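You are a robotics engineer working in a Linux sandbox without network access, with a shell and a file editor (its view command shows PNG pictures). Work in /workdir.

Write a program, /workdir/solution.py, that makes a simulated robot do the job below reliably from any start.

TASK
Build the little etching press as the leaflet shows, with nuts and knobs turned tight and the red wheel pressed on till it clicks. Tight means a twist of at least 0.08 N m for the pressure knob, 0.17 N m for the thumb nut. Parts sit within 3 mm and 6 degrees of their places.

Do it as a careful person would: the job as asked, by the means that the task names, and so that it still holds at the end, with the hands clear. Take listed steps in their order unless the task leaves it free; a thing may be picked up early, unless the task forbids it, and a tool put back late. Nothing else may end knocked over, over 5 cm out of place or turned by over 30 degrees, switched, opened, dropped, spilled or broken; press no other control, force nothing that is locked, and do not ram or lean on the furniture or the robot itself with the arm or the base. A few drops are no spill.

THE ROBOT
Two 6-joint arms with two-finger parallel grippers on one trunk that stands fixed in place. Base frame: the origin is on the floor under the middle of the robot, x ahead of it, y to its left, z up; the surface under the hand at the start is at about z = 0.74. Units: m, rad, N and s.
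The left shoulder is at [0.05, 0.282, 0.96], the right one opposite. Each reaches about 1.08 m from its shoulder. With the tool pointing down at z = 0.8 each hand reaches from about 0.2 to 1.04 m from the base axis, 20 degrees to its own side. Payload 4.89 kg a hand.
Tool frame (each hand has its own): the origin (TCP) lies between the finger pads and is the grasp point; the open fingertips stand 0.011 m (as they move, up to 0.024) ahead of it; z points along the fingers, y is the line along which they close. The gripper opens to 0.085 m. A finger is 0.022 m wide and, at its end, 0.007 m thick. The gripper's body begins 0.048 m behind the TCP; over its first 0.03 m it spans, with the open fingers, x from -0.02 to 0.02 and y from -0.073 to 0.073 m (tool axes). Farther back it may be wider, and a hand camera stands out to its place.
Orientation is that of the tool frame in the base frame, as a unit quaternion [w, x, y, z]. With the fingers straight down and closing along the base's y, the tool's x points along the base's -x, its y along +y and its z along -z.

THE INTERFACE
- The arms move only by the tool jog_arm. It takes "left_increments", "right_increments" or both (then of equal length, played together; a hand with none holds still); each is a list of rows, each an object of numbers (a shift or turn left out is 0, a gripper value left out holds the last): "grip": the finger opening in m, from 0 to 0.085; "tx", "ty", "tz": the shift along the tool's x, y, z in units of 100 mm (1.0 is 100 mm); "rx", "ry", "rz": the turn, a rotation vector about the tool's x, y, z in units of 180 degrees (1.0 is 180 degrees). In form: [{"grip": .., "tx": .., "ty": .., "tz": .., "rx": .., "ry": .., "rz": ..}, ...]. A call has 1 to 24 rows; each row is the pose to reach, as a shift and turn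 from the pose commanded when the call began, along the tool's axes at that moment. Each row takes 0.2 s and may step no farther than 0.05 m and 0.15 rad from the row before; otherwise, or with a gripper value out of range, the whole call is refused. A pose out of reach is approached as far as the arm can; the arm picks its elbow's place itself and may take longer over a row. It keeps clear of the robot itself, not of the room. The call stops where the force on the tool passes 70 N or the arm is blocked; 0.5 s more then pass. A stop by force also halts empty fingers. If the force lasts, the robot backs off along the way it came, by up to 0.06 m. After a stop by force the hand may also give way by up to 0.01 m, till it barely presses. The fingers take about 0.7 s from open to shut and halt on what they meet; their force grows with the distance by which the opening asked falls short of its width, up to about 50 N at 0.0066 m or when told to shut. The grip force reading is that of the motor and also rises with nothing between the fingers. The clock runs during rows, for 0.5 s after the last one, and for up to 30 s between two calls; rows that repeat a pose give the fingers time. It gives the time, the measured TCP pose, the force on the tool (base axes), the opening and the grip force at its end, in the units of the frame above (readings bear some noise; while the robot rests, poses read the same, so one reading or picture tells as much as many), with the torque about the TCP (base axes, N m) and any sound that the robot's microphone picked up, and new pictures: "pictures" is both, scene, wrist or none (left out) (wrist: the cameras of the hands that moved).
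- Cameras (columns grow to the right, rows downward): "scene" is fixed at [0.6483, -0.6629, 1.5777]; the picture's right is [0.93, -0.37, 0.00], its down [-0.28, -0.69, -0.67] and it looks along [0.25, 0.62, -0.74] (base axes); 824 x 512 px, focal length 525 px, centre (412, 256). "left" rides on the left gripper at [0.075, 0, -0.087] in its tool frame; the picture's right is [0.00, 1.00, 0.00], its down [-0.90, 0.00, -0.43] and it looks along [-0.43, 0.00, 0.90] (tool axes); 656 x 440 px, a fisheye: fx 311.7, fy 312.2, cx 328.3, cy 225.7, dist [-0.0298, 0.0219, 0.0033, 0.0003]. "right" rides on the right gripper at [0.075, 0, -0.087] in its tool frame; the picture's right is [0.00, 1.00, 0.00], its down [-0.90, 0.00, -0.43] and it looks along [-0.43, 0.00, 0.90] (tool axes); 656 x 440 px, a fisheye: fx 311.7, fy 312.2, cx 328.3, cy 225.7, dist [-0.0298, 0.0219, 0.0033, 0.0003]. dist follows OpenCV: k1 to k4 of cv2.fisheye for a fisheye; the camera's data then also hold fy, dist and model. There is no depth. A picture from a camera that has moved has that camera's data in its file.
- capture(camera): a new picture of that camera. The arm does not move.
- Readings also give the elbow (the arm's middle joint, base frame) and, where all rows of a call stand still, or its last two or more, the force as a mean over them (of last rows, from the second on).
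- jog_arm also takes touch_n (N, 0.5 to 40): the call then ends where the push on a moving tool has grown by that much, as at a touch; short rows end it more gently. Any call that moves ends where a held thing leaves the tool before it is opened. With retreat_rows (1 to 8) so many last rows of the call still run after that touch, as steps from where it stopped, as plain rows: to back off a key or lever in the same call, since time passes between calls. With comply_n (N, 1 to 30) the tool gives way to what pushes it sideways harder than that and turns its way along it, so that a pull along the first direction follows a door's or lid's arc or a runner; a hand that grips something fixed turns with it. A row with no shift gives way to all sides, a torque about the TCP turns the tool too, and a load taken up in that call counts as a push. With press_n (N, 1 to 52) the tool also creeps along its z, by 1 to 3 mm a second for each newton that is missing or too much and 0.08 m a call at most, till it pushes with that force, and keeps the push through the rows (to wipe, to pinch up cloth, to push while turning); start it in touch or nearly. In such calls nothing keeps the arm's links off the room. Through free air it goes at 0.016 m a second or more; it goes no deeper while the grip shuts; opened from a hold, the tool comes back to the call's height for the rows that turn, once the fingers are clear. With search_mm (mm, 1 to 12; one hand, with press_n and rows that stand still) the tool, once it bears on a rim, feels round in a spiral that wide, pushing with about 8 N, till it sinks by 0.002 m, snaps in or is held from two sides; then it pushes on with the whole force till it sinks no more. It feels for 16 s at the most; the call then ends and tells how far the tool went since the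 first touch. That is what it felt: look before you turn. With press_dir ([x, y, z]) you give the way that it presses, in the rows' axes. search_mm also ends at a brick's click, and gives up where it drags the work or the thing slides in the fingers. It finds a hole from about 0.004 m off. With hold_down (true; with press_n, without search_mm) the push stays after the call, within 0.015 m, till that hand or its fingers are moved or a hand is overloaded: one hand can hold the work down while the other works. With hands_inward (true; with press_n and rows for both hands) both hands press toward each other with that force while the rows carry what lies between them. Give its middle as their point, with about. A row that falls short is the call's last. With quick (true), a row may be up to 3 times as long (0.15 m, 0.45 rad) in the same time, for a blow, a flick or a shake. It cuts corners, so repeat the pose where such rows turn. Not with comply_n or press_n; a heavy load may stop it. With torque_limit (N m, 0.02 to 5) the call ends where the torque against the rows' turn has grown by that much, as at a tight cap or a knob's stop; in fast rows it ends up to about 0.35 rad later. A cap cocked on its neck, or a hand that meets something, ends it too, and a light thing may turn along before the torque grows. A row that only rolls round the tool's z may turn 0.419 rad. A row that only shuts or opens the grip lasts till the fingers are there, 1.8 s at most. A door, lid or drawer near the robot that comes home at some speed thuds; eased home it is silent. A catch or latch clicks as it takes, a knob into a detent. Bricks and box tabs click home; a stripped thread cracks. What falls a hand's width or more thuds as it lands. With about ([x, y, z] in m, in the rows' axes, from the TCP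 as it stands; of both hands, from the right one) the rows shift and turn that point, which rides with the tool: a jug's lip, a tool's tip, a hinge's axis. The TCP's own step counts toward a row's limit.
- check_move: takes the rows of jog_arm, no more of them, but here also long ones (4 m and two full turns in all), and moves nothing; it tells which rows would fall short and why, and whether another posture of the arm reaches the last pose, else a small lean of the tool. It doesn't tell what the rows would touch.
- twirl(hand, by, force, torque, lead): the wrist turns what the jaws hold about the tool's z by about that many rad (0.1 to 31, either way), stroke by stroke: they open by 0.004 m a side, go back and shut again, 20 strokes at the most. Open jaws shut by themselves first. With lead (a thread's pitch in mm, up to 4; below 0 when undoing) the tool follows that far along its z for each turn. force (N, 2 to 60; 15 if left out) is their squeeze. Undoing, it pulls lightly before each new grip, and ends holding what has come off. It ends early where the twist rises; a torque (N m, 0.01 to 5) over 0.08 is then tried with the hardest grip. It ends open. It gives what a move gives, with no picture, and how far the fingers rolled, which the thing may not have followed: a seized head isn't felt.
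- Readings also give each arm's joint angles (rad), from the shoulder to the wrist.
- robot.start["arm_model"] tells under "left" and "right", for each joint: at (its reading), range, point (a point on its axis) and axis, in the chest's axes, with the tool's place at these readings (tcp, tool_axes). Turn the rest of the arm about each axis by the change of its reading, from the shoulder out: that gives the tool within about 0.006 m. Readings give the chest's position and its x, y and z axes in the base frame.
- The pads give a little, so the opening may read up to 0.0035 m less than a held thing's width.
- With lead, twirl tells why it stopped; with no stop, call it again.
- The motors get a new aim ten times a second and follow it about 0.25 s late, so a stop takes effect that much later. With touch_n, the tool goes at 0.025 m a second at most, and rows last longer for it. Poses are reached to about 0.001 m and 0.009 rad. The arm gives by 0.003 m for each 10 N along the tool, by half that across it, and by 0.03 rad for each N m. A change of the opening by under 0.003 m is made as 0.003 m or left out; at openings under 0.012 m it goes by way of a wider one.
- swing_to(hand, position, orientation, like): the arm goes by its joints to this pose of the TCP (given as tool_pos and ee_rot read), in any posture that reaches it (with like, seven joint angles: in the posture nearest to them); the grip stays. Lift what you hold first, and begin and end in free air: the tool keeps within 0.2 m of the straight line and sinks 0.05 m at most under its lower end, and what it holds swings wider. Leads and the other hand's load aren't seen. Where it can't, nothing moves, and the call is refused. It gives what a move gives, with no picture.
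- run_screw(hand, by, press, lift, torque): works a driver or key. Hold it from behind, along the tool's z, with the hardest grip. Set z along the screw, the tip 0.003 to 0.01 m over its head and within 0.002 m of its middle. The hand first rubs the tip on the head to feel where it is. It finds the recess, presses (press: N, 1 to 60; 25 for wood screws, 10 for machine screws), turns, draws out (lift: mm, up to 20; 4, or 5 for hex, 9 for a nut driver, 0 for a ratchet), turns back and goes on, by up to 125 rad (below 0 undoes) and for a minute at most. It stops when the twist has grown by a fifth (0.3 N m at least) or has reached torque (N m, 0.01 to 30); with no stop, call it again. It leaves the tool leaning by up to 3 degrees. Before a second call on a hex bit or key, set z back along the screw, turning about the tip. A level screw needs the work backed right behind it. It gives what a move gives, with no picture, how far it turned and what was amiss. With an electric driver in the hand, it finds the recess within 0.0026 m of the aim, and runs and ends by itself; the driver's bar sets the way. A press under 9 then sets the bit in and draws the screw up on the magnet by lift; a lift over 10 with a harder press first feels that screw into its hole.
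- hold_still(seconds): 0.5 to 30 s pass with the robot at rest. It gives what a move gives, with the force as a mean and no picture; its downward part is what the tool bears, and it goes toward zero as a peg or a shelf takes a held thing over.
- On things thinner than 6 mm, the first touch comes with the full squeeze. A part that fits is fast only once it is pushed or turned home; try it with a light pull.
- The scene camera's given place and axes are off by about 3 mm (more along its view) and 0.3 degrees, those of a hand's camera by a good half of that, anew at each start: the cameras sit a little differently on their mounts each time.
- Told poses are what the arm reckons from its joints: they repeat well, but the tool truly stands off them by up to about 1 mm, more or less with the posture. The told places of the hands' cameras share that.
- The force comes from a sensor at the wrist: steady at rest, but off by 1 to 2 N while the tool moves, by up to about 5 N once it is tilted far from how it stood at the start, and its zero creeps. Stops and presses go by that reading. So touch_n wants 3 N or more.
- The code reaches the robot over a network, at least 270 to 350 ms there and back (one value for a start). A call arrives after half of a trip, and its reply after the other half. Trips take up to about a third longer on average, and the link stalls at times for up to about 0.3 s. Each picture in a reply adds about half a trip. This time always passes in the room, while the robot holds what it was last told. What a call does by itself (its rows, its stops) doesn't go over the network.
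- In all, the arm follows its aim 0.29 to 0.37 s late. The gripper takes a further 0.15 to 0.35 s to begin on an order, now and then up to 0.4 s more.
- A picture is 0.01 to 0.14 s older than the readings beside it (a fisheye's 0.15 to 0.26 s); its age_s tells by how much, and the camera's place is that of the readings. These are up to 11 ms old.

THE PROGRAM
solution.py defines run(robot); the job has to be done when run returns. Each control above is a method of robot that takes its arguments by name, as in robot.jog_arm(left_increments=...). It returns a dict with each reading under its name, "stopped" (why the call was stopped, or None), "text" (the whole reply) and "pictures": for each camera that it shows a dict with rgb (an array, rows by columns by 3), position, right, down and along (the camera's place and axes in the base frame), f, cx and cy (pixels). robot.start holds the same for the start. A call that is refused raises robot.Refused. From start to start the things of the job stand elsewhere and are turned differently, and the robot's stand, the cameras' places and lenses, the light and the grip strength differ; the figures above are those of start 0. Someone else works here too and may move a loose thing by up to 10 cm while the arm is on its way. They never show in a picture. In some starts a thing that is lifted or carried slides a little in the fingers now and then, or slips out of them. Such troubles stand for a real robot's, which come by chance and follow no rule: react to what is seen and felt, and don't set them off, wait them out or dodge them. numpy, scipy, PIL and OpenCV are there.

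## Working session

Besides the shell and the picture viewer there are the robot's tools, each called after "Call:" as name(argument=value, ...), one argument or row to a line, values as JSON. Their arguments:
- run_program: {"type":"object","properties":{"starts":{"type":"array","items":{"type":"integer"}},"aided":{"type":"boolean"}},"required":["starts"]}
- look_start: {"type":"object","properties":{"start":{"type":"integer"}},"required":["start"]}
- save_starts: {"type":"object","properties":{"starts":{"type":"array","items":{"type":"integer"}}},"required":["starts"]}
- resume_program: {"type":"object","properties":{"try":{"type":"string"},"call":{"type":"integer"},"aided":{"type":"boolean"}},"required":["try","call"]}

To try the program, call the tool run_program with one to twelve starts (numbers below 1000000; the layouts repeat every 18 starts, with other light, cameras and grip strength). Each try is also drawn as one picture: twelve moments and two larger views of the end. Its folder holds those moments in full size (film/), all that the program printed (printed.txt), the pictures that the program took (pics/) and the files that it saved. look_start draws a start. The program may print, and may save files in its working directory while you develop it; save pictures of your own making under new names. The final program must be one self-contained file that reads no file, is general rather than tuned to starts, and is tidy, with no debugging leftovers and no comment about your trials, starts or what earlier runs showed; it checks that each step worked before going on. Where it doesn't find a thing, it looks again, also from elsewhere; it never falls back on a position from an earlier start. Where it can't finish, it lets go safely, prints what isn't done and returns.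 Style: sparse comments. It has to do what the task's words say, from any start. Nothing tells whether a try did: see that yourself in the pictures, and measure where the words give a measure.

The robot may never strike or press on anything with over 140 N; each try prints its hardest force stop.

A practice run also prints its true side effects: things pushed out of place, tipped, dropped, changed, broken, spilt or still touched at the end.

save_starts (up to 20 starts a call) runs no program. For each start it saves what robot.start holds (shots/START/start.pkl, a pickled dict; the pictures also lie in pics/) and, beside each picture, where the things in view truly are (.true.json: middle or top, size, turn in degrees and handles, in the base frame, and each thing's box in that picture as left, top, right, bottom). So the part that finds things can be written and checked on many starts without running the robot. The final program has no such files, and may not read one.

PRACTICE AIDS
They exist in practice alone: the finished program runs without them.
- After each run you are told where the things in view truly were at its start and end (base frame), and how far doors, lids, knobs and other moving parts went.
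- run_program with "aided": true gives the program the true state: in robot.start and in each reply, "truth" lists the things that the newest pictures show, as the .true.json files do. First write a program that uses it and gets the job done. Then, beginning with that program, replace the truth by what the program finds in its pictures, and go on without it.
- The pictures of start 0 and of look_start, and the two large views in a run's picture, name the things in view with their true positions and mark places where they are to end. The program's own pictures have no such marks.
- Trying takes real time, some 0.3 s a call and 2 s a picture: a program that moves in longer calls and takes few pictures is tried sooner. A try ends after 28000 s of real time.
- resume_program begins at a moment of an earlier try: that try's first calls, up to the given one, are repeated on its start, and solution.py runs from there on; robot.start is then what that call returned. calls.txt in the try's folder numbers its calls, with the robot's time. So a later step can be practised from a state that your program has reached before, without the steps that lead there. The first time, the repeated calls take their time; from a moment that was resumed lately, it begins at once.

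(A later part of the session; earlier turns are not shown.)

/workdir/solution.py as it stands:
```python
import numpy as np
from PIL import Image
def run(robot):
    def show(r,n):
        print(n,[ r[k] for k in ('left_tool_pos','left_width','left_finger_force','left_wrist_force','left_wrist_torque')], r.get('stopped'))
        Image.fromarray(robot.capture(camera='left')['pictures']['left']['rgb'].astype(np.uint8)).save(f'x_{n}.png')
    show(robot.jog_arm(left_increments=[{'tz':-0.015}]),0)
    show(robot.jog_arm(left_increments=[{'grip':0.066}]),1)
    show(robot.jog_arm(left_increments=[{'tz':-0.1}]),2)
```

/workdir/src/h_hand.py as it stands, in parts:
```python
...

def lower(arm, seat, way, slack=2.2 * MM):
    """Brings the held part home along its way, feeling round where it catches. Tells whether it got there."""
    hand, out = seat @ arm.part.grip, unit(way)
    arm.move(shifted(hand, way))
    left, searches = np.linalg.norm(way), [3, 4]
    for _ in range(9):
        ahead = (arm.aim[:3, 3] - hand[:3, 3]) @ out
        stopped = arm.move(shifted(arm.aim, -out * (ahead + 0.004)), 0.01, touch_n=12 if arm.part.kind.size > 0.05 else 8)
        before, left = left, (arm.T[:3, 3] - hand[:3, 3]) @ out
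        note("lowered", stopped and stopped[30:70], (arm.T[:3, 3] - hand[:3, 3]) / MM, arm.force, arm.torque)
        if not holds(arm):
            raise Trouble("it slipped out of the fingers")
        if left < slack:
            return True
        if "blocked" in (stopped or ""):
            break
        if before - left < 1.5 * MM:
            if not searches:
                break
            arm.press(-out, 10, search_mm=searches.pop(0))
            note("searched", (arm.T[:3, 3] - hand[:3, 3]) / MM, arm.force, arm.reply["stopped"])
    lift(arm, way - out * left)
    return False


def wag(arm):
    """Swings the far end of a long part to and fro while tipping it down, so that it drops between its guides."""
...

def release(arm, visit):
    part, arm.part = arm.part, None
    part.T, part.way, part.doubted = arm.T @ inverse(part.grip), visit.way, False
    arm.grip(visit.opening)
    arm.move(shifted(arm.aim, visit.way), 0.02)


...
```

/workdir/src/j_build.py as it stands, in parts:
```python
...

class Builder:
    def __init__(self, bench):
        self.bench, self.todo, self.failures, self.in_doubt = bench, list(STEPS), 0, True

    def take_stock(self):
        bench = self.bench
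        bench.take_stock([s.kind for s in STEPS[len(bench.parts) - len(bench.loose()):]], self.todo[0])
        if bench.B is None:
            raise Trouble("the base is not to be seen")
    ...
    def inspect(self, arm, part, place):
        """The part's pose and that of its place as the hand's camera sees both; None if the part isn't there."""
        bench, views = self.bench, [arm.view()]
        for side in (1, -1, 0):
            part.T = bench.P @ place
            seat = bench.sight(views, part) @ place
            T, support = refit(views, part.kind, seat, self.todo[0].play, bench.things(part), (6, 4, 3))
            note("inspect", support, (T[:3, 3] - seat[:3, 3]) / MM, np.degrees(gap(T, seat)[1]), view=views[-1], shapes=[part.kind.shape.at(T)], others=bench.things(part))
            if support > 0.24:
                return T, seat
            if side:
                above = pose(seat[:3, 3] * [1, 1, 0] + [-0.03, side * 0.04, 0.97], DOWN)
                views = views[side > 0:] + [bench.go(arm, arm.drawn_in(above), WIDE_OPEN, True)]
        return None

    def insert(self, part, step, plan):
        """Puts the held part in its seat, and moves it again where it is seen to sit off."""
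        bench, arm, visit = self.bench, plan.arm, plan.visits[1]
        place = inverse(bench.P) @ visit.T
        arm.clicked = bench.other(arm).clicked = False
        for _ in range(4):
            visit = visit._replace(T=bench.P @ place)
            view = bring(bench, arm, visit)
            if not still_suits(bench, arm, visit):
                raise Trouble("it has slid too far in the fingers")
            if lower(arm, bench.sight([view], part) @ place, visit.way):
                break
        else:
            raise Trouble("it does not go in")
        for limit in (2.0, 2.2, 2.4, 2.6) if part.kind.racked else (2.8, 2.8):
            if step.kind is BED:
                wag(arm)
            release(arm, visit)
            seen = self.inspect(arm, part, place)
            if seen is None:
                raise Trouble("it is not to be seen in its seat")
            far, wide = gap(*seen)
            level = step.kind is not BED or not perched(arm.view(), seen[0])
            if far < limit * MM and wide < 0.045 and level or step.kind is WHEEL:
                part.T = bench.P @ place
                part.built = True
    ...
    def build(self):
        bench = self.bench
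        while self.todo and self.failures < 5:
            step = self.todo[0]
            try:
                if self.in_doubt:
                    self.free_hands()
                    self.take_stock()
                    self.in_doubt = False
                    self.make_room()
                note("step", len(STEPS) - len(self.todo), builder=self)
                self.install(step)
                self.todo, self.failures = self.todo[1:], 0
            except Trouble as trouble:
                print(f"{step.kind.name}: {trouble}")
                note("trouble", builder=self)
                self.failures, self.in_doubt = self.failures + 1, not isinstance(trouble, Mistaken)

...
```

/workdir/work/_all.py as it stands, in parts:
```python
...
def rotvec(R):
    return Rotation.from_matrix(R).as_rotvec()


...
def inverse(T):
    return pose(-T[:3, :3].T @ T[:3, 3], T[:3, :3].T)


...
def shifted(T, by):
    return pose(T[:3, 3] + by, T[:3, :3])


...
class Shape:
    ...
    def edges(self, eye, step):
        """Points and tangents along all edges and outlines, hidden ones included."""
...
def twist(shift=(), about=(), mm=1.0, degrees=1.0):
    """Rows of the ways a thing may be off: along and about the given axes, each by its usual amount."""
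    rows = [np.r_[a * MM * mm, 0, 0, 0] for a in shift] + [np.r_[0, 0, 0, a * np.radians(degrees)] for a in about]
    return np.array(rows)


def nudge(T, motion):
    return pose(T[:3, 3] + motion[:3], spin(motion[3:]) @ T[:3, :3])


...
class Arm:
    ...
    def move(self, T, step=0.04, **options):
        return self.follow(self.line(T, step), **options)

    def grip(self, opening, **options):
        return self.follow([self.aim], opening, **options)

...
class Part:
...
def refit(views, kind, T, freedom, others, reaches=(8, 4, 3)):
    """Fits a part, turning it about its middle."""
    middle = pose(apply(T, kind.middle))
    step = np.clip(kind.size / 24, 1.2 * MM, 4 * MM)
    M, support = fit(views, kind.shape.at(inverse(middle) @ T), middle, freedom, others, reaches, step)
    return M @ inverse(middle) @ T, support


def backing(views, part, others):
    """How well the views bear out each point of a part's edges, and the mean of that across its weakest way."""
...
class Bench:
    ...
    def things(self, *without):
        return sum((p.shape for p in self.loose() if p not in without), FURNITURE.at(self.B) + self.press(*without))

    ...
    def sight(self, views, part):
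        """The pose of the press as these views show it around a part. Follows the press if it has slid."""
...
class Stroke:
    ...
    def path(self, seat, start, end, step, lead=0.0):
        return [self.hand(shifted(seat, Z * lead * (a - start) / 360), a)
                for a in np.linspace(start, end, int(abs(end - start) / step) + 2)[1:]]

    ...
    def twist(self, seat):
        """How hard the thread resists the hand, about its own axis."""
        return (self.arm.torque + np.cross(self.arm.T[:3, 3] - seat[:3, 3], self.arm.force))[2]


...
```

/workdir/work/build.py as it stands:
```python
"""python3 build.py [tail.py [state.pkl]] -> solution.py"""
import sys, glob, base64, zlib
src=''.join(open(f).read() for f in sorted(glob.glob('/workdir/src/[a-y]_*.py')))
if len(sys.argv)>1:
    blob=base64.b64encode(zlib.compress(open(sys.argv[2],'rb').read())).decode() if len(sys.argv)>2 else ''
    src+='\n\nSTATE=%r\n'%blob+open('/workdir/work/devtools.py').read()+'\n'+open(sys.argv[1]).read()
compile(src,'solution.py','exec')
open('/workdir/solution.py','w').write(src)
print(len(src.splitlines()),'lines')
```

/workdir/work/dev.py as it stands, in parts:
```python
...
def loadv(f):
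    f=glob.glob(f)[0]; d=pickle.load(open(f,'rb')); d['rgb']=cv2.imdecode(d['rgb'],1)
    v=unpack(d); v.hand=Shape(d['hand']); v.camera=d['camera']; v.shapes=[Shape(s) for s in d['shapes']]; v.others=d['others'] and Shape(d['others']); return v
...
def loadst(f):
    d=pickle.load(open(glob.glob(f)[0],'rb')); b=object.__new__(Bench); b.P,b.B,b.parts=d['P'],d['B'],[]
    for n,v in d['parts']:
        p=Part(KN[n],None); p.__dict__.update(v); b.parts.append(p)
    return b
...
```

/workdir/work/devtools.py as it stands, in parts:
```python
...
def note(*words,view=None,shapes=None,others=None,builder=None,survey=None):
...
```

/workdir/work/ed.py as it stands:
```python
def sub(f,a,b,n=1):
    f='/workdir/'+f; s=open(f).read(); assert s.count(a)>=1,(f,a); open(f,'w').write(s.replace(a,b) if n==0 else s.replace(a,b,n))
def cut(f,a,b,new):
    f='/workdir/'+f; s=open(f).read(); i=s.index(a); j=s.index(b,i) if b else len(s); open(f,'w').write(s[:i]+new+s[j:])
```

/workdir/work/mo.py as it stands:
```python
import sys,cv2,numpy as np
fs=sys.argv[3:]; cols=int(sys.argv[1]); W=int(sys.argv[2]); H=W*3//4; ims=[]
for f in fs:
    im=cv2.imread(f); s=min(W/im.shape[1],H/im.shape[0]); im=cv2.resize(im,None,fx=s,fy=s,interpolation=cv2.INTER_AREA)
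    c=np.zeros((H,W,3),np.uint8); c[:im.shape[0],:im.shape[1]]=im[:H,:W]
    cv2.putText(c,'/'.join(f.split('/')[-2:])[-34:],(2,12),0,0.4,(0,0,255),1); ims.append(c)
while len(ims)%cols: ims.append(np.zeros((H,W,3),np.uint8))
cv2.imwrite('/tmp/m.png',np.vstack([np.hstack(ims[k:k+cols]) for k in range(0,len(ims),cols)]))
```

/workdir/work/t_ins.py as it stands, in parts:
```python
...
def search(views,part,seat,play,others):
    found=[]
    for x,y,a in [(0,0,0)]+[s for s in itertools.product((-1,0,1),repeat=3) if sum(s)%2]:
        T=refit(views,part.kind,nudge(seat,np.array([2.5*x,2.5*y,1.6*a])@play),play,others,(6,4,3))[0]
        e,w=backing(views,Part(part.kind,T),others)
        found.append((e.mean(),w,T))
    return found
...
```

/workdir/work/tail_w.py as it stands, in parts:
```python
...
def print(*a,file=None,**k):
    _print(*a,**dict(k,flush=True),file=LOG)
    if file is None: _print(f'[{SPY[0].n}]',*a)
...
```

```bash
cd /workdir/work; grep -E '030:49|029:51|030:48|029:47' /tmp/ins.txt; grep -v press /tmp/ins.txt | awk '{print $3+$4-$6-$7, $0}' | sort -n | head -8; python3 mo.py 2 600 ../runs/030_start49/o_137_*inspect.jpg ../runs/030_start48/o_188_*inspect.jpg
```

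```text
029:47:069 press 0.56 0.52 | 0.51 0.37 [0.04 2.1 ] 0.0 1s 
029:47:080 press 0.55 0.52 | 0.46 0.38 [ 0.   -3.09] 0.0 1s 
029:47:092 grey  0.71 0.65 | 0.66 0.41 [-0.01 -2.2 ] 0.0 0s 
029:47:105 cream 0.67 0.46 | 0.62 0.41 [0.   2.27] 0.0 0s <<<
029:51:094 press 0.56 0.52 | 0.54 0.54 [-0.37  0.  ] 0.4 1s <<<
029:51:106 grey  0.73 0.71 | 0.61 0.41 [-0.02 -2.63] 0.0 1s 
029:51:119 cream 0.70 0.67 | 0.66 0.53 [ 0.06 -2.3 ] 0.1 1s 
029:51:179 cream 0.78 0.75 | 0.65 0.16 [ 0.01 -6.19] 0.0 0s 
030:48:076 press 0.53 0.51 | 0.55 0.51 [0.08 2.47] 0.1 1s <<<
030:48:088 grey  0.73 0.68 | 0.66 0.54 [-0.04  2.24] 0.1 1s 
030:48:188 cream 0.74 0.73 | 0.61 0.44 [0.07 2.95] 0.0 1s 
030:49:087 press 0.58 0.53 | 0.46 0.01 [ 0.01 -5.01] 0.0 0s 
030:49:099 grey  0.73 0.72 | 0.62 0.05 [-0.01  5.04] 0.0 0s 
030:49:137 cream 0.79 0.76 | 0.74 0.58 [-3.34  1.78] 2.6 0s 
030:49:146 cream 0.81 0.78 | 0.70 0.53 [-0.01  2.42] 0.0 1s 
0.1 029:47:105 cream 0.67 0.46 | 0.62 0.41 [0.   2.27] 0.0 0s <<<
0.18 029:51:119 cream 0.70 0.67 | 0.66 0.53 [ 0.06 -2.3 ] 0.1 1s 
0.19 030:46:125 cream 0.74 0.60 | 0.68 0.47 [0.01 2.24] 0.0 1s 
0.21 030:48:088 grey  0.73 0.68 | 0.66 0.54 [-0.04  2.24] 0.1 1s 
0.23 030:49:137 cream 0.79 0.76 | 0.74 0.58 [-3.34  1.78] 2.6 0s 
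0.26 029:1056:095 cream 0.74 0.65 | 0.66 0.47 [0.04 2.3 ] 0.0 1s 
0.29 029:47:092 grey  0.71 0.65 | 0.66 0.41 [-0.01 -2.2 ] 0.0 0s 
0.29 029:52:098 cream 0.70 0.65 | 0.61 0.45 [-0.01  2.46] 0.0 0s 
```

View /tmp/m.png

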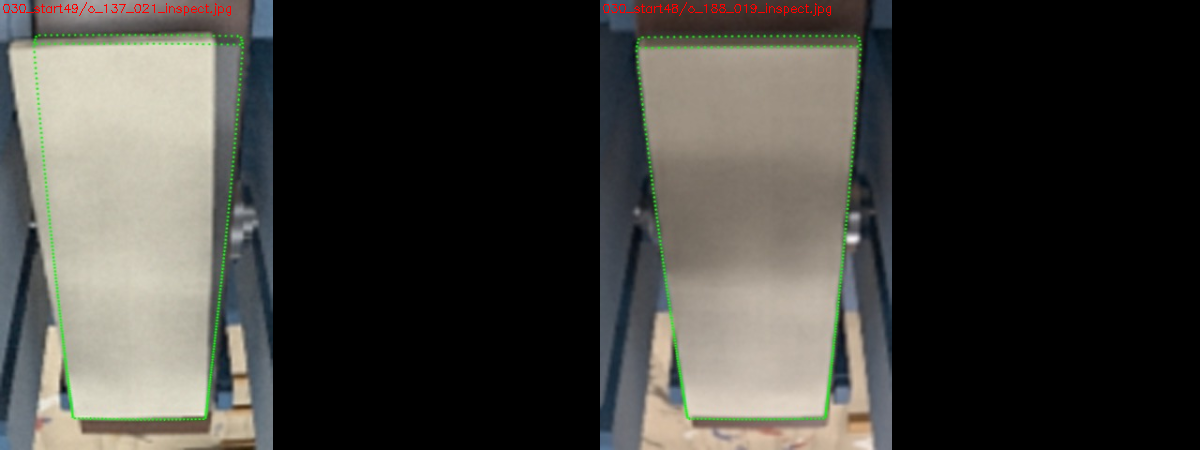

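```bash
cd /workdir/work; export OMP_NUM_THREADS=1 OPENBLAS_NUM_THREADS=1; cat > t_48.py <<'EOF'
from t_hov import *
import re
run=sys.argv[1]; d='/workdir/runs/'+run
sts=sorted(glob.glob(d+'/st_*step*'))
for f in sorted(glob.glob(d+'/v_*_inspect.pkl')):
    n=int(re.search(r'v_(\d+)_',f).group(1)); st=[s for s in sts if int(re.search(r'st_(\d+)_',s).group(1))>=n]
    if not st: break
    b=loadst(st[0]); c=[p for p in b.parts if p.built and p.kind is CREAM_FELT]
    if not c: continue
    v=loadv(f); c=c[0]; _all.note=lambda *a,**k:None
    seat=b.sight([v],c)@STEPS[5].home
    T,s=refit([v],CREAM_FELT,seat,twist((X,Y),(Z,),2,1.5),b.things(c),(8,6,4,3)); 
    print(n,os.path.basename(st[0]),round(s,2),(inverse(seat)@T)[:2,3]*1e3,np.degrees(rotvec((inverse(seat)@T)[:3,:3]))[2].round(1))
EOF
sed -i '1a import _all' t_48.py; python3 t_48.py 030_start48; cat ../runs/030_start48/printed.txt | tail -12; sed -n '/plan top roller/,/step 8/p' ../runs/030_start48/log.txt | cut -c1-140
```

```text
188 st_188_step_6.pkl 0.75 [ 0.72 -0.68] 0.1
201 st_201_step_7.pkl 0.53 [ 1.86 -0.2 ] -0.2
240 st_240_step_8.pkl 0.78 [ 2.89 -0.27] -0.2
294 st_294_step_9.pkl 0.65 [ 2.78 -0.11] -0.1
310 st_310_step_10.pkl 0.69 [ 3.08 -0.47] 0.0
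323 st_323_step_11.pkl 0.67 [2.97 0.03] -0.2
334 st_387_step_12.pkl 0.57 [ 2.04 -0.21] -0.3
387 st_387_step_12.pkl 0.7 [ 2.42 -0.07] -0.3
400 st_447_step_13.pkl 0.69 [ 2.83 -0.18] -0.3
447 st_447_step_13.pkl 0.66 [ 3.07 -0.8 ] -0.2
460 st_495_step_14.pkl 0.66 [ 2.25 -0.35] -0.4
495 st_495_step_14.pkl 0.8 [ 3.08 -0.14] -0.2
507 st_537_step_15.pkl 0.6 [ 2.06 -0.01] 0.0
537 st_537_step_15.pkl 0.81 [ 3.08 -0.24] -0.1
549 st_646_step_16.pkl 0.64 [ 1.83 -0.22] 0.1
646 st_646_step_16.pkl 0.69 [ 3.11 -1.38] 0.1
[96] cream felt: the fingers did not take it as they should
[157] cream felt: it is not to be seen
[207] bearing block: the right arm was stopped in row 10 (right hand): the held thing left the tool; the commanded pose is now the measured one
[263] bearing block: it is not where it was
[654] pressure knob: the left arm was stopped in row 1 (left hand): the held thing left the tool; the commanded pose is now the measured one
[675] pressure knob: no hand can get at it
[695] pressure knob: no hand can get at it
[715] pressure knob: no hand can get at it
[735] pressure knob: no hand can get at it
[736] Not done: pressure knob, red wheel
[736] cpu 333 time 2432.3
[188 690s] plan top roller 1.01 right [8, 8] [ 2.58  0.   18.39] [48, 39]
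[189 696s] hover top roller 0.38 [0.36 0.09 0.  ] 0.76
[192 702s] closed 31.60 32.00 [-0.21  0.06 -0.48] [-0.8 -0.9  0.8]
[194 709s] held 0.51 0.51 [-0.57 -0.1   0.89] [-0.01 -0.59 -0.11]
[194 709s] press 0.45 [ 0.49 -0.15  0.11] [-0.04  0.15  0.29] [ 0.87 -0.3   0.  ]
[196 713s] lowered  the force on the tool changed by as muc [-0.05 -0.11 29.72] [ 0.3 -0.6 -1.8] [0.11 0.02 0.01]
[197 716s] lowered None [0.55 0.39 2.92] [ 1.  -0.3  9.4] [ 0.1  -0.36  0.03]
[198 717s] lowered None [0.65 0.59 0.12] [-1.9 -1.  16.2] [ 0.06 -0.43 -0.01]
[201 722s] press 0.43 [ 0.33 -0.11  0.09] [0.   0.07 0.08] [ 0.91 -0.4   0.  ]
[201 722s] inspect 0.43 [ 0.    0.   -0.92] 0.00
[201 722s] step 7
[201 722s] plan bearing block 1.96 right [22, 22] [ 0.    9.48 36.46] [37, 28]
[202 729s] hover bearing block 0.54 [-0.56  0.38  0.  ] 0.46
[205 734s] closed 21.10 21.00 [-0.26  0.59  0.9 ] [ 0.2 -1.4  0.7]
bearing block: the right arm was stopped in row 10 (right hand): the held thing left the tool; the commanded pose is now the measured one
[207 741s] trouble
[228 802s] found bearing block 0.35 0.40 [-79.46 100.45  -1.54] 90.00
[228 802s] stock 11 11 ['bearing block']
[228 802s] step 7
[228 802s] plan bearing block 2.34 right [22, 22] [ 0.   -9.48 36.46] [37, 28]
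[229 833s] hover bearing block 0.44 [0.   0.55 0.  ] 0.81
[229 833s] rests 0.44
[232 840s] closed 21.10 21.00 [-0.08 -0.31 -0.08] [-0.3  0.7  0.4]
[235 856s] held 0.57 0.57 [-0.64 -0.03  0.45] [ 0.01  3.08 -0.09]
[235 856s] press 0.44 [ 0.24  0.19 -0.41] [ 0.07 -0.01 -0.02] [ 1.   -0.44  0.  ]
[237 861s] lowered None [ 0.51 -0.1  -1.01] [-1.   1.6  5.9] [-0.01  0.    0.  ]
[240 865s] press 0.43 [-0.11 -0.02 -0.72] [ 0.03 -0.01 -0.05] [ 1.1  -0.29  0.  ]
[240 865s] inspect 0.55 [ 0.    0.   -1.75] 0.00
[240 865s] step 8
```

```bash
cd /workdir/runs; for d in 02[0149]_* 030_*; do [ -f $d/log.txt ] && awk -v d=$d '/plan /{on=($0~/top roller/)} /step [0-9]/{on=0} on&&/lowered|searched/{s=$0; sub(/.*(lowered|searched)/,"",s); sub(/the force on the tool changed by as muc/,"STOP",s); printf "%s %s\n",d,s}' $d/log.txt; done | cut -c1-110; cat /tmp/b.txt | tail -1
```

```text
020_start0  None [ 0.52  0.15 -0.22] [-1.  -0.9  6.4] [0.02 0.09 0.07]
020_start21  None [-0.11 -0.07 -0.74] [ 0.4 -0.2  4.1] [-0.02  0.2  -0.04]
021_start1  None [-0.7  -0.26 -0.06] [-1.   0.4  5.5] [-0.04  0.08  0.  ]
021_start10  None [0.74 0.12 0.15] [-0.6 -0.4  6.4] [0.   0.16 0.01]
021_start11  None [ 0.3  -0.03 -0.41] [-0.9  0.1  5.3] [-0.04  0.11 -0.01]
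021_start30  None [0.17 0.01 0.84] [0.6 0.2 7. ] [-0.09  0.29  0.  ]
021_start4  None [ 1.11 -0.25  0.08] [-1.4 -1.3  5.8] [0.12 0.04 0.06]
021_start7  None [0.29 0.19 2.23] [-0.8 -1.3  8.7] [-0.03  0.05 -0.09]
021_start9  None [-0.38  0.23  2.93] [-2.3 -4.   8.8] [ 0.27 -0.32  0.19]
024_start37  None [ 0.65 -0.13 -0.67] [-0.3  0.4  3.1] [-0.05 -0.19 -0.02]
024_start38  None [-0.2  -0.26  0.28] [1.  0.3 6.5] [ 0.05  0.2  -0.02]
024_start39  None [ 0.13  0.07 -0.36] [0.7 1.5 4.1] [-0.24 -0.03 -0.1 ]
024_start40  None [ 0.78 -0.34 -0.18] [-0.1 -0.9  4.1] [0.08 0.17 0.03]
024_start41  None [ 0.3   0.07 -1.46] [ 1.  -1.   4.6] [-0.04 -0.04 -0.02]
024_start42  None [ 0.23  0.02 -0.29] [1.9 1.3 5.9] [-0.08  0.32  0.01]
024_start43  None [ 0.61 -0.09 -0.24] [-0.2 -0.3  5.8] [-0.02  0.09  0.  ]
024_start44  None [ 0.06 -0.09 -0.18] [-2.5 -1.3  5.9] [ 0.09 -0.16  0.04]
024_start45  None [-0.38 -0.45 -0.43] [-1.8 -1.   4. ] [ 0.08 -0.05  0.01]
029_start1007  None [ 0.24 -0.19 -0.34] [-0.1 -0.7  5.4] [ 0.06 -0.03  0.01]
029_start1036   STOP [-0.28 -0.55 32.66] [ 0.3  0.3 -2.4] [0.08 0.03 0.05]
029_start1036  None [ 0.12  0.15 -0.14] [ 0.5 -0.4  2.8] [0.   0.01 0.01]
029_start1048  None [ 0.76 -0.09 -0.48] [-1.3  0.1  4.6] [-0.1  -0.04 -0.05]
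029_start1052  None [-0.07  0.13 -0.22] [-0.9  0.3  4.8] [-0.11 -0.01 -0.02]
029_start1056  None [-0.35 -0.07 -1.35] [ 0.1 -0.3  3. ] [ 0.   -0.01  0.01]
029_start1075  None [-0.41 -0.09 -0.4 ] [-0.6  1.1  7.1] [-0.03  0.04 -0.06]
029_start47  None [-0.21 -0.12 -0.49] [-0.8 -0.4  5. ] [0.   0.16 0.04]
029_start50  None [ 0.34 -0.17 -0.74] [0.8 1.8 4.4] [-0.31  0.12 -0.14]
029_start51  None [-0.16  0.09 -1.45] [-1.4 -0.7  4.1] [ 0.06 -0.14  0.01]
029_start52  None [ 0.51  0.16 -1.09] [2.5 0.3 4. ] [ 0.11 -0.05  0.06]
030_start1050  None [ 0.18 -0.34 -0.7 ] [1.6 0.2 4.1] [0.09 0.13 0.02]
030_start1051  None [ 0.36 -0.23  0.43] [0.6 1.3 4.6] [-0.24  0.29 -0.06]
030_start1071  None [-0.28 -0.08 -1.01] [0.2 0.3 4.4] [-0.07  0.18 -0.14]
030_start46  None [-0.06 -0.25 -0.02] [-0.4  0.4  7.3] [-0.11  0.17  0.01]
030_start48   STOP [-0.05 -0.11 29.72] [ 0.3 -0.6 -1.8] [0.11 0.02 0.01]
030_start48  None [0.55 0.39 2.92] [ 1.  -0.3  9.4] [ 0.1  -0.36  0.03]
030_start48  None [0.65 0.59 0.12] [-1.9 -1.  16.2] [ 0.06 -0.43 -0.01]
030_start49  None [-0.03 -0.13  0.03] [ 0.6 -2.1  4.4] [0.25 0.14 0.1 ]
030_start53  None [ 0.06  0.06 -1.33] [-0.5 -0.3  3.2] [-0.02 -0.13 -0.02]
030_start55  None [ 0.5   0.23 -1.06] [-0.4 -0.8  2.7] [ 0.09 -0.06 -0.02]
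030_start57 18 60s 
```

```bash
cd /workdir/work; export OMP_NUM_THREADS=1 OPENBLAS_NUM_THREADS=1; python3 - <<'EOF'
from ed import *
sub('src/h_hand.py','def lower(arm, seat, way, slack=2.2 * MM):','def lower(arm, seat, way, slack=2.2 * MM, pushes=9):')
sub('src/h_hand.py','    for _ in range(9):\n        ahead','    for _ in range(pushes):\n        ahead')
sub('src/h_hand.py','''def release(arm, visit):
    part, arm.part = arm.part, None
    part.T, part.way, part.doubted = arm.T @ inverse(part.grip), visit.way, False
    arm.grip(visit.opening)
''','''def release(arm, visit, square=False):
    """Lets go and draws the hand out. To square the felts, it first pinches the lower one along with the upper."""
    part, arm.part = arm.part, None
    part.T, part.way, part.doubted = arm.T @ inverse(part.grip), visit.way, False
    arm.grip(visit.opening)
    if square and not arm.move(shifted(arm.aim, -Z * 0.004), touch_n=6):
        arm.grip(part.width - 0.005)
        note("squared", arm.width / MM, arm.force)
        arm.grip(visit.opening)
''')
sub('src/j_build.py','''        for _ in range(4):
            visit = visit._replace(T=bench.P @ place)''','''        for attempt in range(4):
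            visit = visit._replace(T=bench.P @ place)''')
sub('src/j_build.py','''            if lower(arm, bench.sight([view], part) @ place, visit.way):
                break''','''            pushes = 1 if step.kind is TOP_ROLLER and attempt < 2 else 9  # tilted by a knock, it would drag the felts
            if lower(arm, bench.sight([view], part) @ place, visit.way, pushes=pushes):
                break''')
sub('src/j_build.py','''        for limit in (2.0, 2.2, 2.4, 2.6) if part.kind.racked else (2.8, 2.8):
            if step.kind is BED:
                wag(arm)
            release(arm, visit)''','''        for again, limit in enumerate((2.0, 2.2, 2.4, 2.6) if part.kind.racked else (2.8, 2.8)):
            if step.kind is BED:
                wag(arm)
            release(arm, visit, square=step.kind is CREAM_FELT and again + attempt + self.failures > 0)''')
cut('src/j_build.py','            T, support = refit(views, part.kind, seat, self.todo[0].play','            note("inspect"','''            T, support = locate(views, part.kind, seat, self.todo[0].play, bench.things(part))
''')
sub('src/j_build.py','''class Builder:''','''def locate(views, kind, seat, play, others):
    """Fits a part near its seat. A felt's edges are easily taken for those beneath, so its fits begin all around."""
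    if kind not in (GREY_FELT, CREAM_FELT):
        return refit(views, kind, seat, play, others, (6, 4, 3))
    starts = [np.array(k) * (2.5, 2.5, 1.6) for k in itertools.product((-1, 0, 1), repeat=3) if sum(k) % 2 or not any(k)]
    fits = [refit(views, kind, nudge(seat, start @ play), play, others, (6, 4, 3))[0] for start in starts]
    marks = [(edges.mean() + weakest) / 2 for edges, weakest in (backing(views, Part(kind, T), others) for T in fits)]
    return fits[np.argmax(marks)], max(marks)


class Builder:''')
sub('src/j_build.py','''                self.failures, self.in_doubt = self.failures + 1, not isinstance(trouble, Mistaken)''','''                self.in_doubt = not isinstance(trouble, Mistaken)
                self.failures += 1''')
sub('src/j_build.py','self.failures < 5','self.failures < 8')
EOF
grep -n "failures" ../src/*.py
```

```text
../src/j_build.py:56:        self.bench, self.todo, self.failures, self.in_doubt = bench, list(STEPS), 0, True
../src/j_build.py:73:        costs = costs + np.random.default_rng(self.failures).random(len(costs)) * self.failures
../src/j_build.py:175:            release(arm, visit, square=step.kind is CREAM_FELT and again + attempt + self.failures > 0)
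../src/j_build.py:274:        while self.todo and self.failures < 8:
../src/j_build.py:284:                self.todo, self.failures = self.todo[1:], 0
../src/j_build.py:289:                self.failures += 1
```

```bash
cd /workdir/work; export OMP_NUM_THREADS=1 OPENBLAS_NUM_THREADS=1; python3 - <<'EOF'
from ed import *
sub('src/h_hand.py','''    if square and not arm.move(shifted(arm.aim, -Z * 0.004), touch_n=6):
''','''    if square:
        arm.move(shifted(arm.aim, Z * ((visit.T @ part.grip - arm.aim)[2, 3] - 0.0045)), touch_n=6)
''')
EOF
cat t_pl.py; cp cache/*.pkl /tmp/; (timeout 560 python3 t_pl.py 21 22 23 25 26 27 > /tmp/a.txt 2>&1 &  timeout 560 python3 t_pl.py 11 28 30 31 32 34 > /tmp/b.txt 2>&1; wait); cut -c1-200 /tmp/a.txt | tail -40;  cut -c1-200 /tmp/b.txt | tail -40
```

```text
from dev import *
import _all
ALL=[FRAME,DRIVE_ROLLER,TOP_ROLLER,BED,GREY_FELT,CREAM_FELT,BLOCK,BAR,NUT,KNOB,WHEEL]
KN={k.name:k for k in ALL}
class Rb: pass
def setup(i):
    rb=Rb(); rb.start=pickle.load(open(f'/workdir/shots/{i%18}/start.pkl','rb')); b=Bench(rb); b.P=b.B=pickle.load(open(f'/tmp/P{i}.pkl','rb'))
    b.parts=[Part(KN[n],T) for n,T in pickle.load(open(f'/tmp/F{i}.pkl','rb'))]; return b
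LOG=[]
_all.note=lambda *w,**k: LOG.append(w)
def fake_pick(bench,part,plan):
    arm=plan.arm; part.T=plan.visits[0].T
    drive(bench,arm,shifted(part.T@plan.grip,plan.visits[0].way),plan.visits[0].opening)
    arm.part,part.grip,part.width,arm.width=part,plan.grip,plan.width,plan.width
def drive(bench,arm,goal,opening):
    other=bench.arms[bench.arms[0] is arm]; rest=pose((0.42,-0.56*other.side,1.02),DOWN)
    for a,g,o in ((other,rest,other.opening),(arm,goal,opening)):
        if gap(a.aim,g)[0]<0.001: continue
        try: LOG.append(('route',len(route(a,bench.room(a.part),g,o,0.04))))
        except Trouble: LOG.append(('NOROUTE',a.name,a.part and a.part.kind.name))
        a.aim=a.T=g; a.q=a.joints_for(g); a.opening=o
def fake_down(bench,arm,visit):
    part=arm.part
    drive(bench,arm,arm.drawn_in(shifted(visit.T@part.grip,visit.way+unit(visit.way)*0.012)),part.width)
    arm.aim=arm.T=shifted(visit.T@part.grip,visit.way); arm.opening=visit.opening
    part.T=visit.T; part.way=visit.way; arm.part=None
Builder.take_stock=lambda s: None
_all.pick=fake_pick; _all.set_down=fake_down
if __name__=='__main__':
  for i in map(int,sys.argv[1:]):
    b=setup(i); B=Builder(b); line=[]; t0=time.time()
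    def flush(t):
        for w in LOG:
            if w[0]=='aside' or w[0]=='NOROUTE' or w[0]=='plan' and (w[2]>9 or time.time()-t>12): line.append(' '.join(f'{x:.1f}' if isinstance(x,float) else str(np.round(x) if isinstance(x,(list,np.ndarray)) else x) for x in w)+f' ({time.time()-t:.0f}s)')
        LOG.clear()
    B.make_room(); flush(t0)
    while B.todo:
        st=B.todo[0]; t=time.time()
        try:
            part,plan=B.choose(st); fake_pick(b,part,plan); fake_down(b,plan.arm,plan.visits[1])
        except Trouble as e:
            part=b.loose(st.kind)[0]; line.append(f'FAIL {st.kind.name} u{angle(part.T[:3,2],Z):.0f} {apply(inverse(b.P),part.middle)*1e3}: {e} ({time.time()-t:.0f}s)')
        part.T=b.P@st.home; part.built=True
        if st.pitch and os.environ.get('STROKE'):
            s=plan_stroke(b.arms,b.room(part),st.kind,part.T)
            line.append(f'stroke {st.home[:2,3]*1e3} '+('NONE' if s is None else f'{s.arm.name} lean {angle(s.grip[:3,2],-Z):.0f} {s.grip[:3,3]*1e3} sweep {s.first-s.last}'))
        flush(t); B.todo=B.todo[1:]
    print(i,b.P[1,3].round(2),f'{time.time()-t0:.0f}s',*['\n    '+l for l in line],flush=True)
21 0.11 86s 
    aside drive roller 2.0 right [22. 22.] [-150.  130.    4.] 0.0 (25s) 
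    plan drive roller 1.3 left [0 0] [ 0.  0. 19.] [48 39] (25s) 
    aside bearing block 5.0 left [45. 45.] [-160.   80.  -12.] 0.0 (5s)
22 0.06 45s
23 -0.04 56s
25 0.06 57s 
    aside thumb nut 5.4 left [30. 60.] [-160.   -0.  -12.] 0.0 (5s)
26 0.11 97s 
    aside drive roller 1.2 right [15. 15.] [-160.   60.    4.] 0.0 (22s) 
    plan drive roller 1.1 left [0 0] [ 0.  0. 19.] [48 39] (22s) 
    aside bearing block 3.6 right [15. 15.] [-160.   70.  -12.] 0.0 (13s) 
    plan bearing block 1.1 left [0 0] [ 0.  0. 36.] [37 28] (13s) 
    aside thumb nut 5.4 left [30. 60.] [-160.    0.  -12.] 0.0 (6s)
27 0.11 65s 
    aside drive roller 1.2 right [15. 15.] [-160.  100.    4.] 0.0 (23s) 
    plan drive roller 1.0 left [0 0] [ 0.  0. 19.] [48 39] (23s) 
    aside bearing block 5.0 left [45. 45.] [-160.   30.  -12.] 0.0 (5s)
11 -0.04 95s 
    aside bearing block 5.1 right [45. 45.] [-160.   20.  -12.] 0.1 (6s) 
    plan pressure knob 5.7 right [14 75] [  0. -21.  39.] [43 34] (14s)
28 0.01 48s
30 -0.04 57s 
    plan pressure knob 3.3 right [36 38] [ 0. 11. 54.] [43 34] (12s)
31 0.11 84s 
    aside drive roller 1.2 right [15. 15.] [-160.  110.    4.] 0.0 (23s) 
    plan drive roller 1.2 left [0 0] [ 0.  0. 19.] [48 39] (23s) 
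    plan bridge bar 3.8 left [22 22] [  0. -57.  29.] [34 25] (13s)
32 0.11 79s 
    aside drive roller 1.2 right [15. 15.] [-160.   90.    4.] 0.0 (21s) 
    plan drive roller 1.1 left [0 0] [ 0.  0. 19.] [48 39] (21s)
34 -0.04 37s
```

```bash
cd /workdir/work; cat tail_part.py; ls ../runs/030_start57/st_* ../runs/030_start1071/st_* ../runs/030_start48/st_* ../runs/030_start46/st_* | xargs -n1 basename | tr '\n' ' '; cat lg.sh
```

```text
_run=run
_print=print
def print(*a,file=None,**k):
    _print(*a,**dict(k,flush=True),file=LOG)
    if file is None: _print(f'[{SPY[0].n}]',*a)
def run(robot):
    import traceback
    SPY[0]=Spy(robot)
    if STATE:
        B=restore(robot); globals()['Builder']=lambda bench: B; globals()['Bench']=lambda robot: None
    try: _run(SPY[0])
    except Exception: print('CRASH',traceback.format_exc()[-900:])
    print('cpu',round(time.process_time()),'time',SPY[0].t)

_install=Builder.install
def install(self,step):
    if step.pitch: self.todo=self.todo[:1]; return
    _install(self,step)
Builder.install=install
st_020_step_0.pkl st_033_step_1.pkl st_045_step_2.pkl st_071_step_3.pkl st_084_step_4.pkl st_095_step_5.pkl st_106_step_6.pkl st_119_step_7.pkl st_133_step_8.pkl st_156_step_9.pkl st_161_trouble.pkl st_182_step_9.pkl st_196_step_10.pkl st_203_trouble.pkl st_224_step_10.pkl st_234_trouble.pkl st_255_step_10.pkl st_255_trouble.pkl st_275_step_10.pkl st_275_trouble.pkl st_295_step_10.pkl st_295_trouble.pkl st_020_step_0.pkl st_035_step_1.pkl st_047_step_2.pkl st_060_step_3.pkl st_075_step_4.pkl st_086_step_5.pkl st_093_trouble.pkl st_114_step_5.pkl st_125_step_6.pkl st_136_step_7.pkl st_144_trouble.pkl st_164_step_7.pkl st_175_step_8.pkl st_188_trouble.pkl st_208_step_8.pkl st_255_trouble.pkl st_281_step_8.pkl st_298_step_9.pkl st_311_step_10.pkl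 st_326_step_11.pkl st_385_step_12.pkl st_441_step_13.pkl st_486_step_14.pkl st_529_step_15.pkl st_591_step_16.pkl st_638_step_17.pkl st_020_step_0.pkl st_036_step_1.pkl st_051_step_2.pkl st_063_step_3.pkl st_077_step_4.pkl st_088_step_5.pkl st_096_trouble.pkl st_157_step_5.pkl st_157_trouble.pkl st_177_step_5.pkl st_188_step_6.pkl st_201_step_7.pkl st_207_trouble.pkl st_228_step_7.pkl st_240_step_8.pkl st_263_trouble.pkl st_283_step_8.pkl st_294_step_9.pkl st_310_step_10.pkl st_323_step_11.pkl st_387_step_12.pkl st_447_step_13.pkl st_495_step_14.pkl st_537_step_15.pkl st_646_step_16.pkl st_654_trouble.pkl st_675_step_16.pkl st_675_trouble.pkl st_695_step_16.pkl st_695_trouble.pkl st_715_step_16.pkl st_715_trouble.pkl st_735_step_16.pkl st_735_trouble.pkl st_020_step_0.pkl st_035_step_1.pkl st_041_trouble.pkl st_101_step_1.pkl st_101_trouble.pkl st_161_step_1.pkl st_161_trouble.pkl st_221_step_1.pkl st_221_trouble.pkl st_281_step_1.pkl st_281_trouble.pkl #!/bin/bash
# lg.sh run from_step to_step
awk "/\] step $2\$/{p=1} /\] step $3\$/{p=0} p" /workdir/runs/$1/log.txt | grep -v "\] found" | sed 's/ *the force on the tool changed by as mu[a-z]*/ TOUCH/;s/ *the torque grew by the amount asked; th[a-z]*/ TORQUE/;s/stopped in row . ([a-z]* hand): //;s/; the commanded.*//' | cut -c1-130
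```

```bash
cd /workdir/work; { cat tail_full.py; cat <<'EOF'

_install=Builder.install
def install(self,step):
    _install(self,step)
    self.todo=self.todo[:1]
Builder.install=install
EOF
} > tail_one.py; python3 build.py tail_one.py ../runs/030_start57/st_041_trouble.pkl; sed -n 38,44p ../runs/030_start57/calls.txt | cut -c1-150
```

```text
2001 lines
38 135.0 s jog_arm
39 136.7 s jog_arm
40 138.2 s jog_arm
41 141.1 s jog_arm
42 145.5 s jog_arm
43 148.8 s jog_arm
44 151.3 s jog_arm
```

Call:
resume_program(
  try="030_start57",
  call=41,
)

```text
start 57: the program ran to its end; ended at 560 s after 105 calls; force stops 0; side effects: none; picture: runs/033_start57/film.png
truly, at the start (base frame, m): drive roller middle [0.906, -0.061, 0.765], turned -90.0 degrees; top roller middle [0.915, -0.131, 0.765], turned -90.0 degrees; press bed middle [0.867, 0.38, 0.761], turned -90.0 degrees; grey press felt middle [0.778, 0.38, 0.759], turned -90.0 degrees; cream press felt middle [0.693, 0.38, 0.759], turned -90.0 degrees; side frame middle [0.95, 0.445, 0.809], turned -90.0 degrees; bearing block middle [0.675, 0.169, 0.76], turned -94.0 degrees; bridge bar middle [0.803, -0.08, 0.755], turned -90.0 degrees; side frame middle [0.95, 0.31, 0.809], turned -90.0 degrees; bearing block middle [0.617, -0.038, 0.751], turned 90.0 degrees; bridge bar middle [0.826, -0.258, 0.755], turned -32.0 degrees; thumb nut middle [0.671, 0.106, 0.755], turned -179.0 degrees; thumb nut middle [0.728, 0.044, 0.755], turned 25.0 degrees; thumb nut middle [0.699, -0.112, 0.755], turned 163.0 degrees; thumb nut middle [0.751, -0.005, 0.755], turned -24.0 degrees; pressure knob middle [0.647, -0.145, 0.757], turned 159.0 degrees
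truly, at the end (base frame, m): drive roller middle [0.906, -0.061, 0.765], turned -90.0 degrees; top roller middle [0.915, -0.131, 0.765], turned -90.0 degrees; press bed middle [0.86, 0.38, 0.761], turned -92.0 degrees; grey press felt middle [0.776, 0.38, 0.759], turned -90.0 degrees; cream press felt middle [0.693, 0.38, 0.759], turned -90.0 degrees; side frame middle [0.801, 0.11, 0.821], turned -90.0 degrees; bearing block middle [0.675, 0.169, 0.76], turned -94.0 degrees; bridge bar middle [0.803, -0.08, 0.755], turned -90.0 degrees; side frame middle [0.89, 0.11, 0.821], turned -90.0 degrees; bearing block middle [0.617, -0.038, 0.751], turned 90.0 degrees; bridge bar middle [0.826, -0.258, 0.755], turned -32.0 degrees; thumb nut middle [0.671, 0.106, 0.755], turned -179.0 degrees; thumb nut middle [0.728, 0.044, 0.755], turned 25.0 degrees; thumb nut middle [0.699, -0.112, 0.755], turned 163.0 degrees; thumb nut middle [0.751, -0.005, 0.755], turned -24.0 degrees; pressure knob middle [0.647, -0.145, 0.757], turned 159.0 degrees
[146] The press is built.
[146] cpu 199 time 560.3
```

```bash
cd /workdir/work; cut -c1-150 ../runs/033_start57/log.txt
```

```text
[61 196s] found top roller 0.35 0.37 [  71.17 -239.88    4.05] 0.00
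[61 196s] stock 14 17 ['side frame', 'press bed', 'top roller', 'bearing block']
[81 282s] found bearing block 0.45 0.54 [-228.66 -147.32  -10.48] 90.00
[81 282s] found top roller 0.35 0.39 [  70.62 -240.39    4.21] 0.00
[81 282s] stock 15 17 ['side frame', 'press bed', 'top roller', 'bearing block']
[101 368s] found side frame 0.45 0.57 [ 34.77 290.71   9.97] 90.05
[101 368s] found top roller 0.35 0.38 [  70.6  -240.22    4.19] 0.00
[101 368s] stock 16 17 ['side frame', 'press bed', 'top roller']
[101 368s] step 1
[101 368s] aside side frame 24.31 left [np.float64(15.047671579826083), np.float64(74.99991051749957)] [-150.  130.  -12.] 0.00
[103 408s] hover side frame 0.50 [ 0.48 -0.13  0.  ] 0.16
[106 414s] closed 44.50 44.60 [-0.07 -0.55  0.26] [ 0.4 -0.7  0.8]
[109 425s] held 0.72 0.72 [-0.08  0.12 -0.65] [0.18 0.2  0.02]
[111 432s] lowered the force on the tool changed by as much [ 0.25  0.37 -0.05] [ 1.9 -1.7  2.1] [ 0.36 -0.22 -0.43]
[132 486s] found press bed 0.45 0.59 [ 14.93 269.72  -1.08] 0.00
[132 486s] found drive roller 0.35 0.37 [  70.34 -170.02    4.04] 0.00
[132 486s] found top roller 0.30 0.34 [  70.44 -240.06    3.95] 0.00
[132 486s] stock 17 17 ['drive roller', 'press bed', 'top roller']
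[132 486s] plan side frame 1.14 left [0, 0] [  0.     0.   113.49] [30, 21]
[134 526s] hover side frame 0.72 [0.11 0.26 0.  ] 0.04
[137 533s] closed 14.10 14.00 [-0.08  0.35 -0.01] [ 1.3 -0.2  0.8]
[139 540s] held 0.59 0.59 [ 0.01 -0.21  0.01] [-0.04  0.08  0.04]
[139 540s] press 0.57 [-0.31  0.66 -0.07] [0.07 0.05 0.06] [ 0.98 -0.64  0.  ]
[141 544s] lowered the force on the tool changed by as much [  0.06  -0.04 128.5 ] [ 0.4 -0.2 -3.1] [ 0.01  0.06 -0.02]
[142 550s] lowered None [ 0.26 -0.04 -0.4 ] [-0.7  0.4  4.2] [-0.11  0.19 -0.03]
[145 555s] press 0.53 [-0.3   0.11 -0.57] [ 0.03  0.13 -0.07] [ 0.77 -0.25  0.  ]
[145 555s] inspect 0.47 [ 0.    0.   -0.23] 0.00
The press is built.
cpu 199 time 560.3
```

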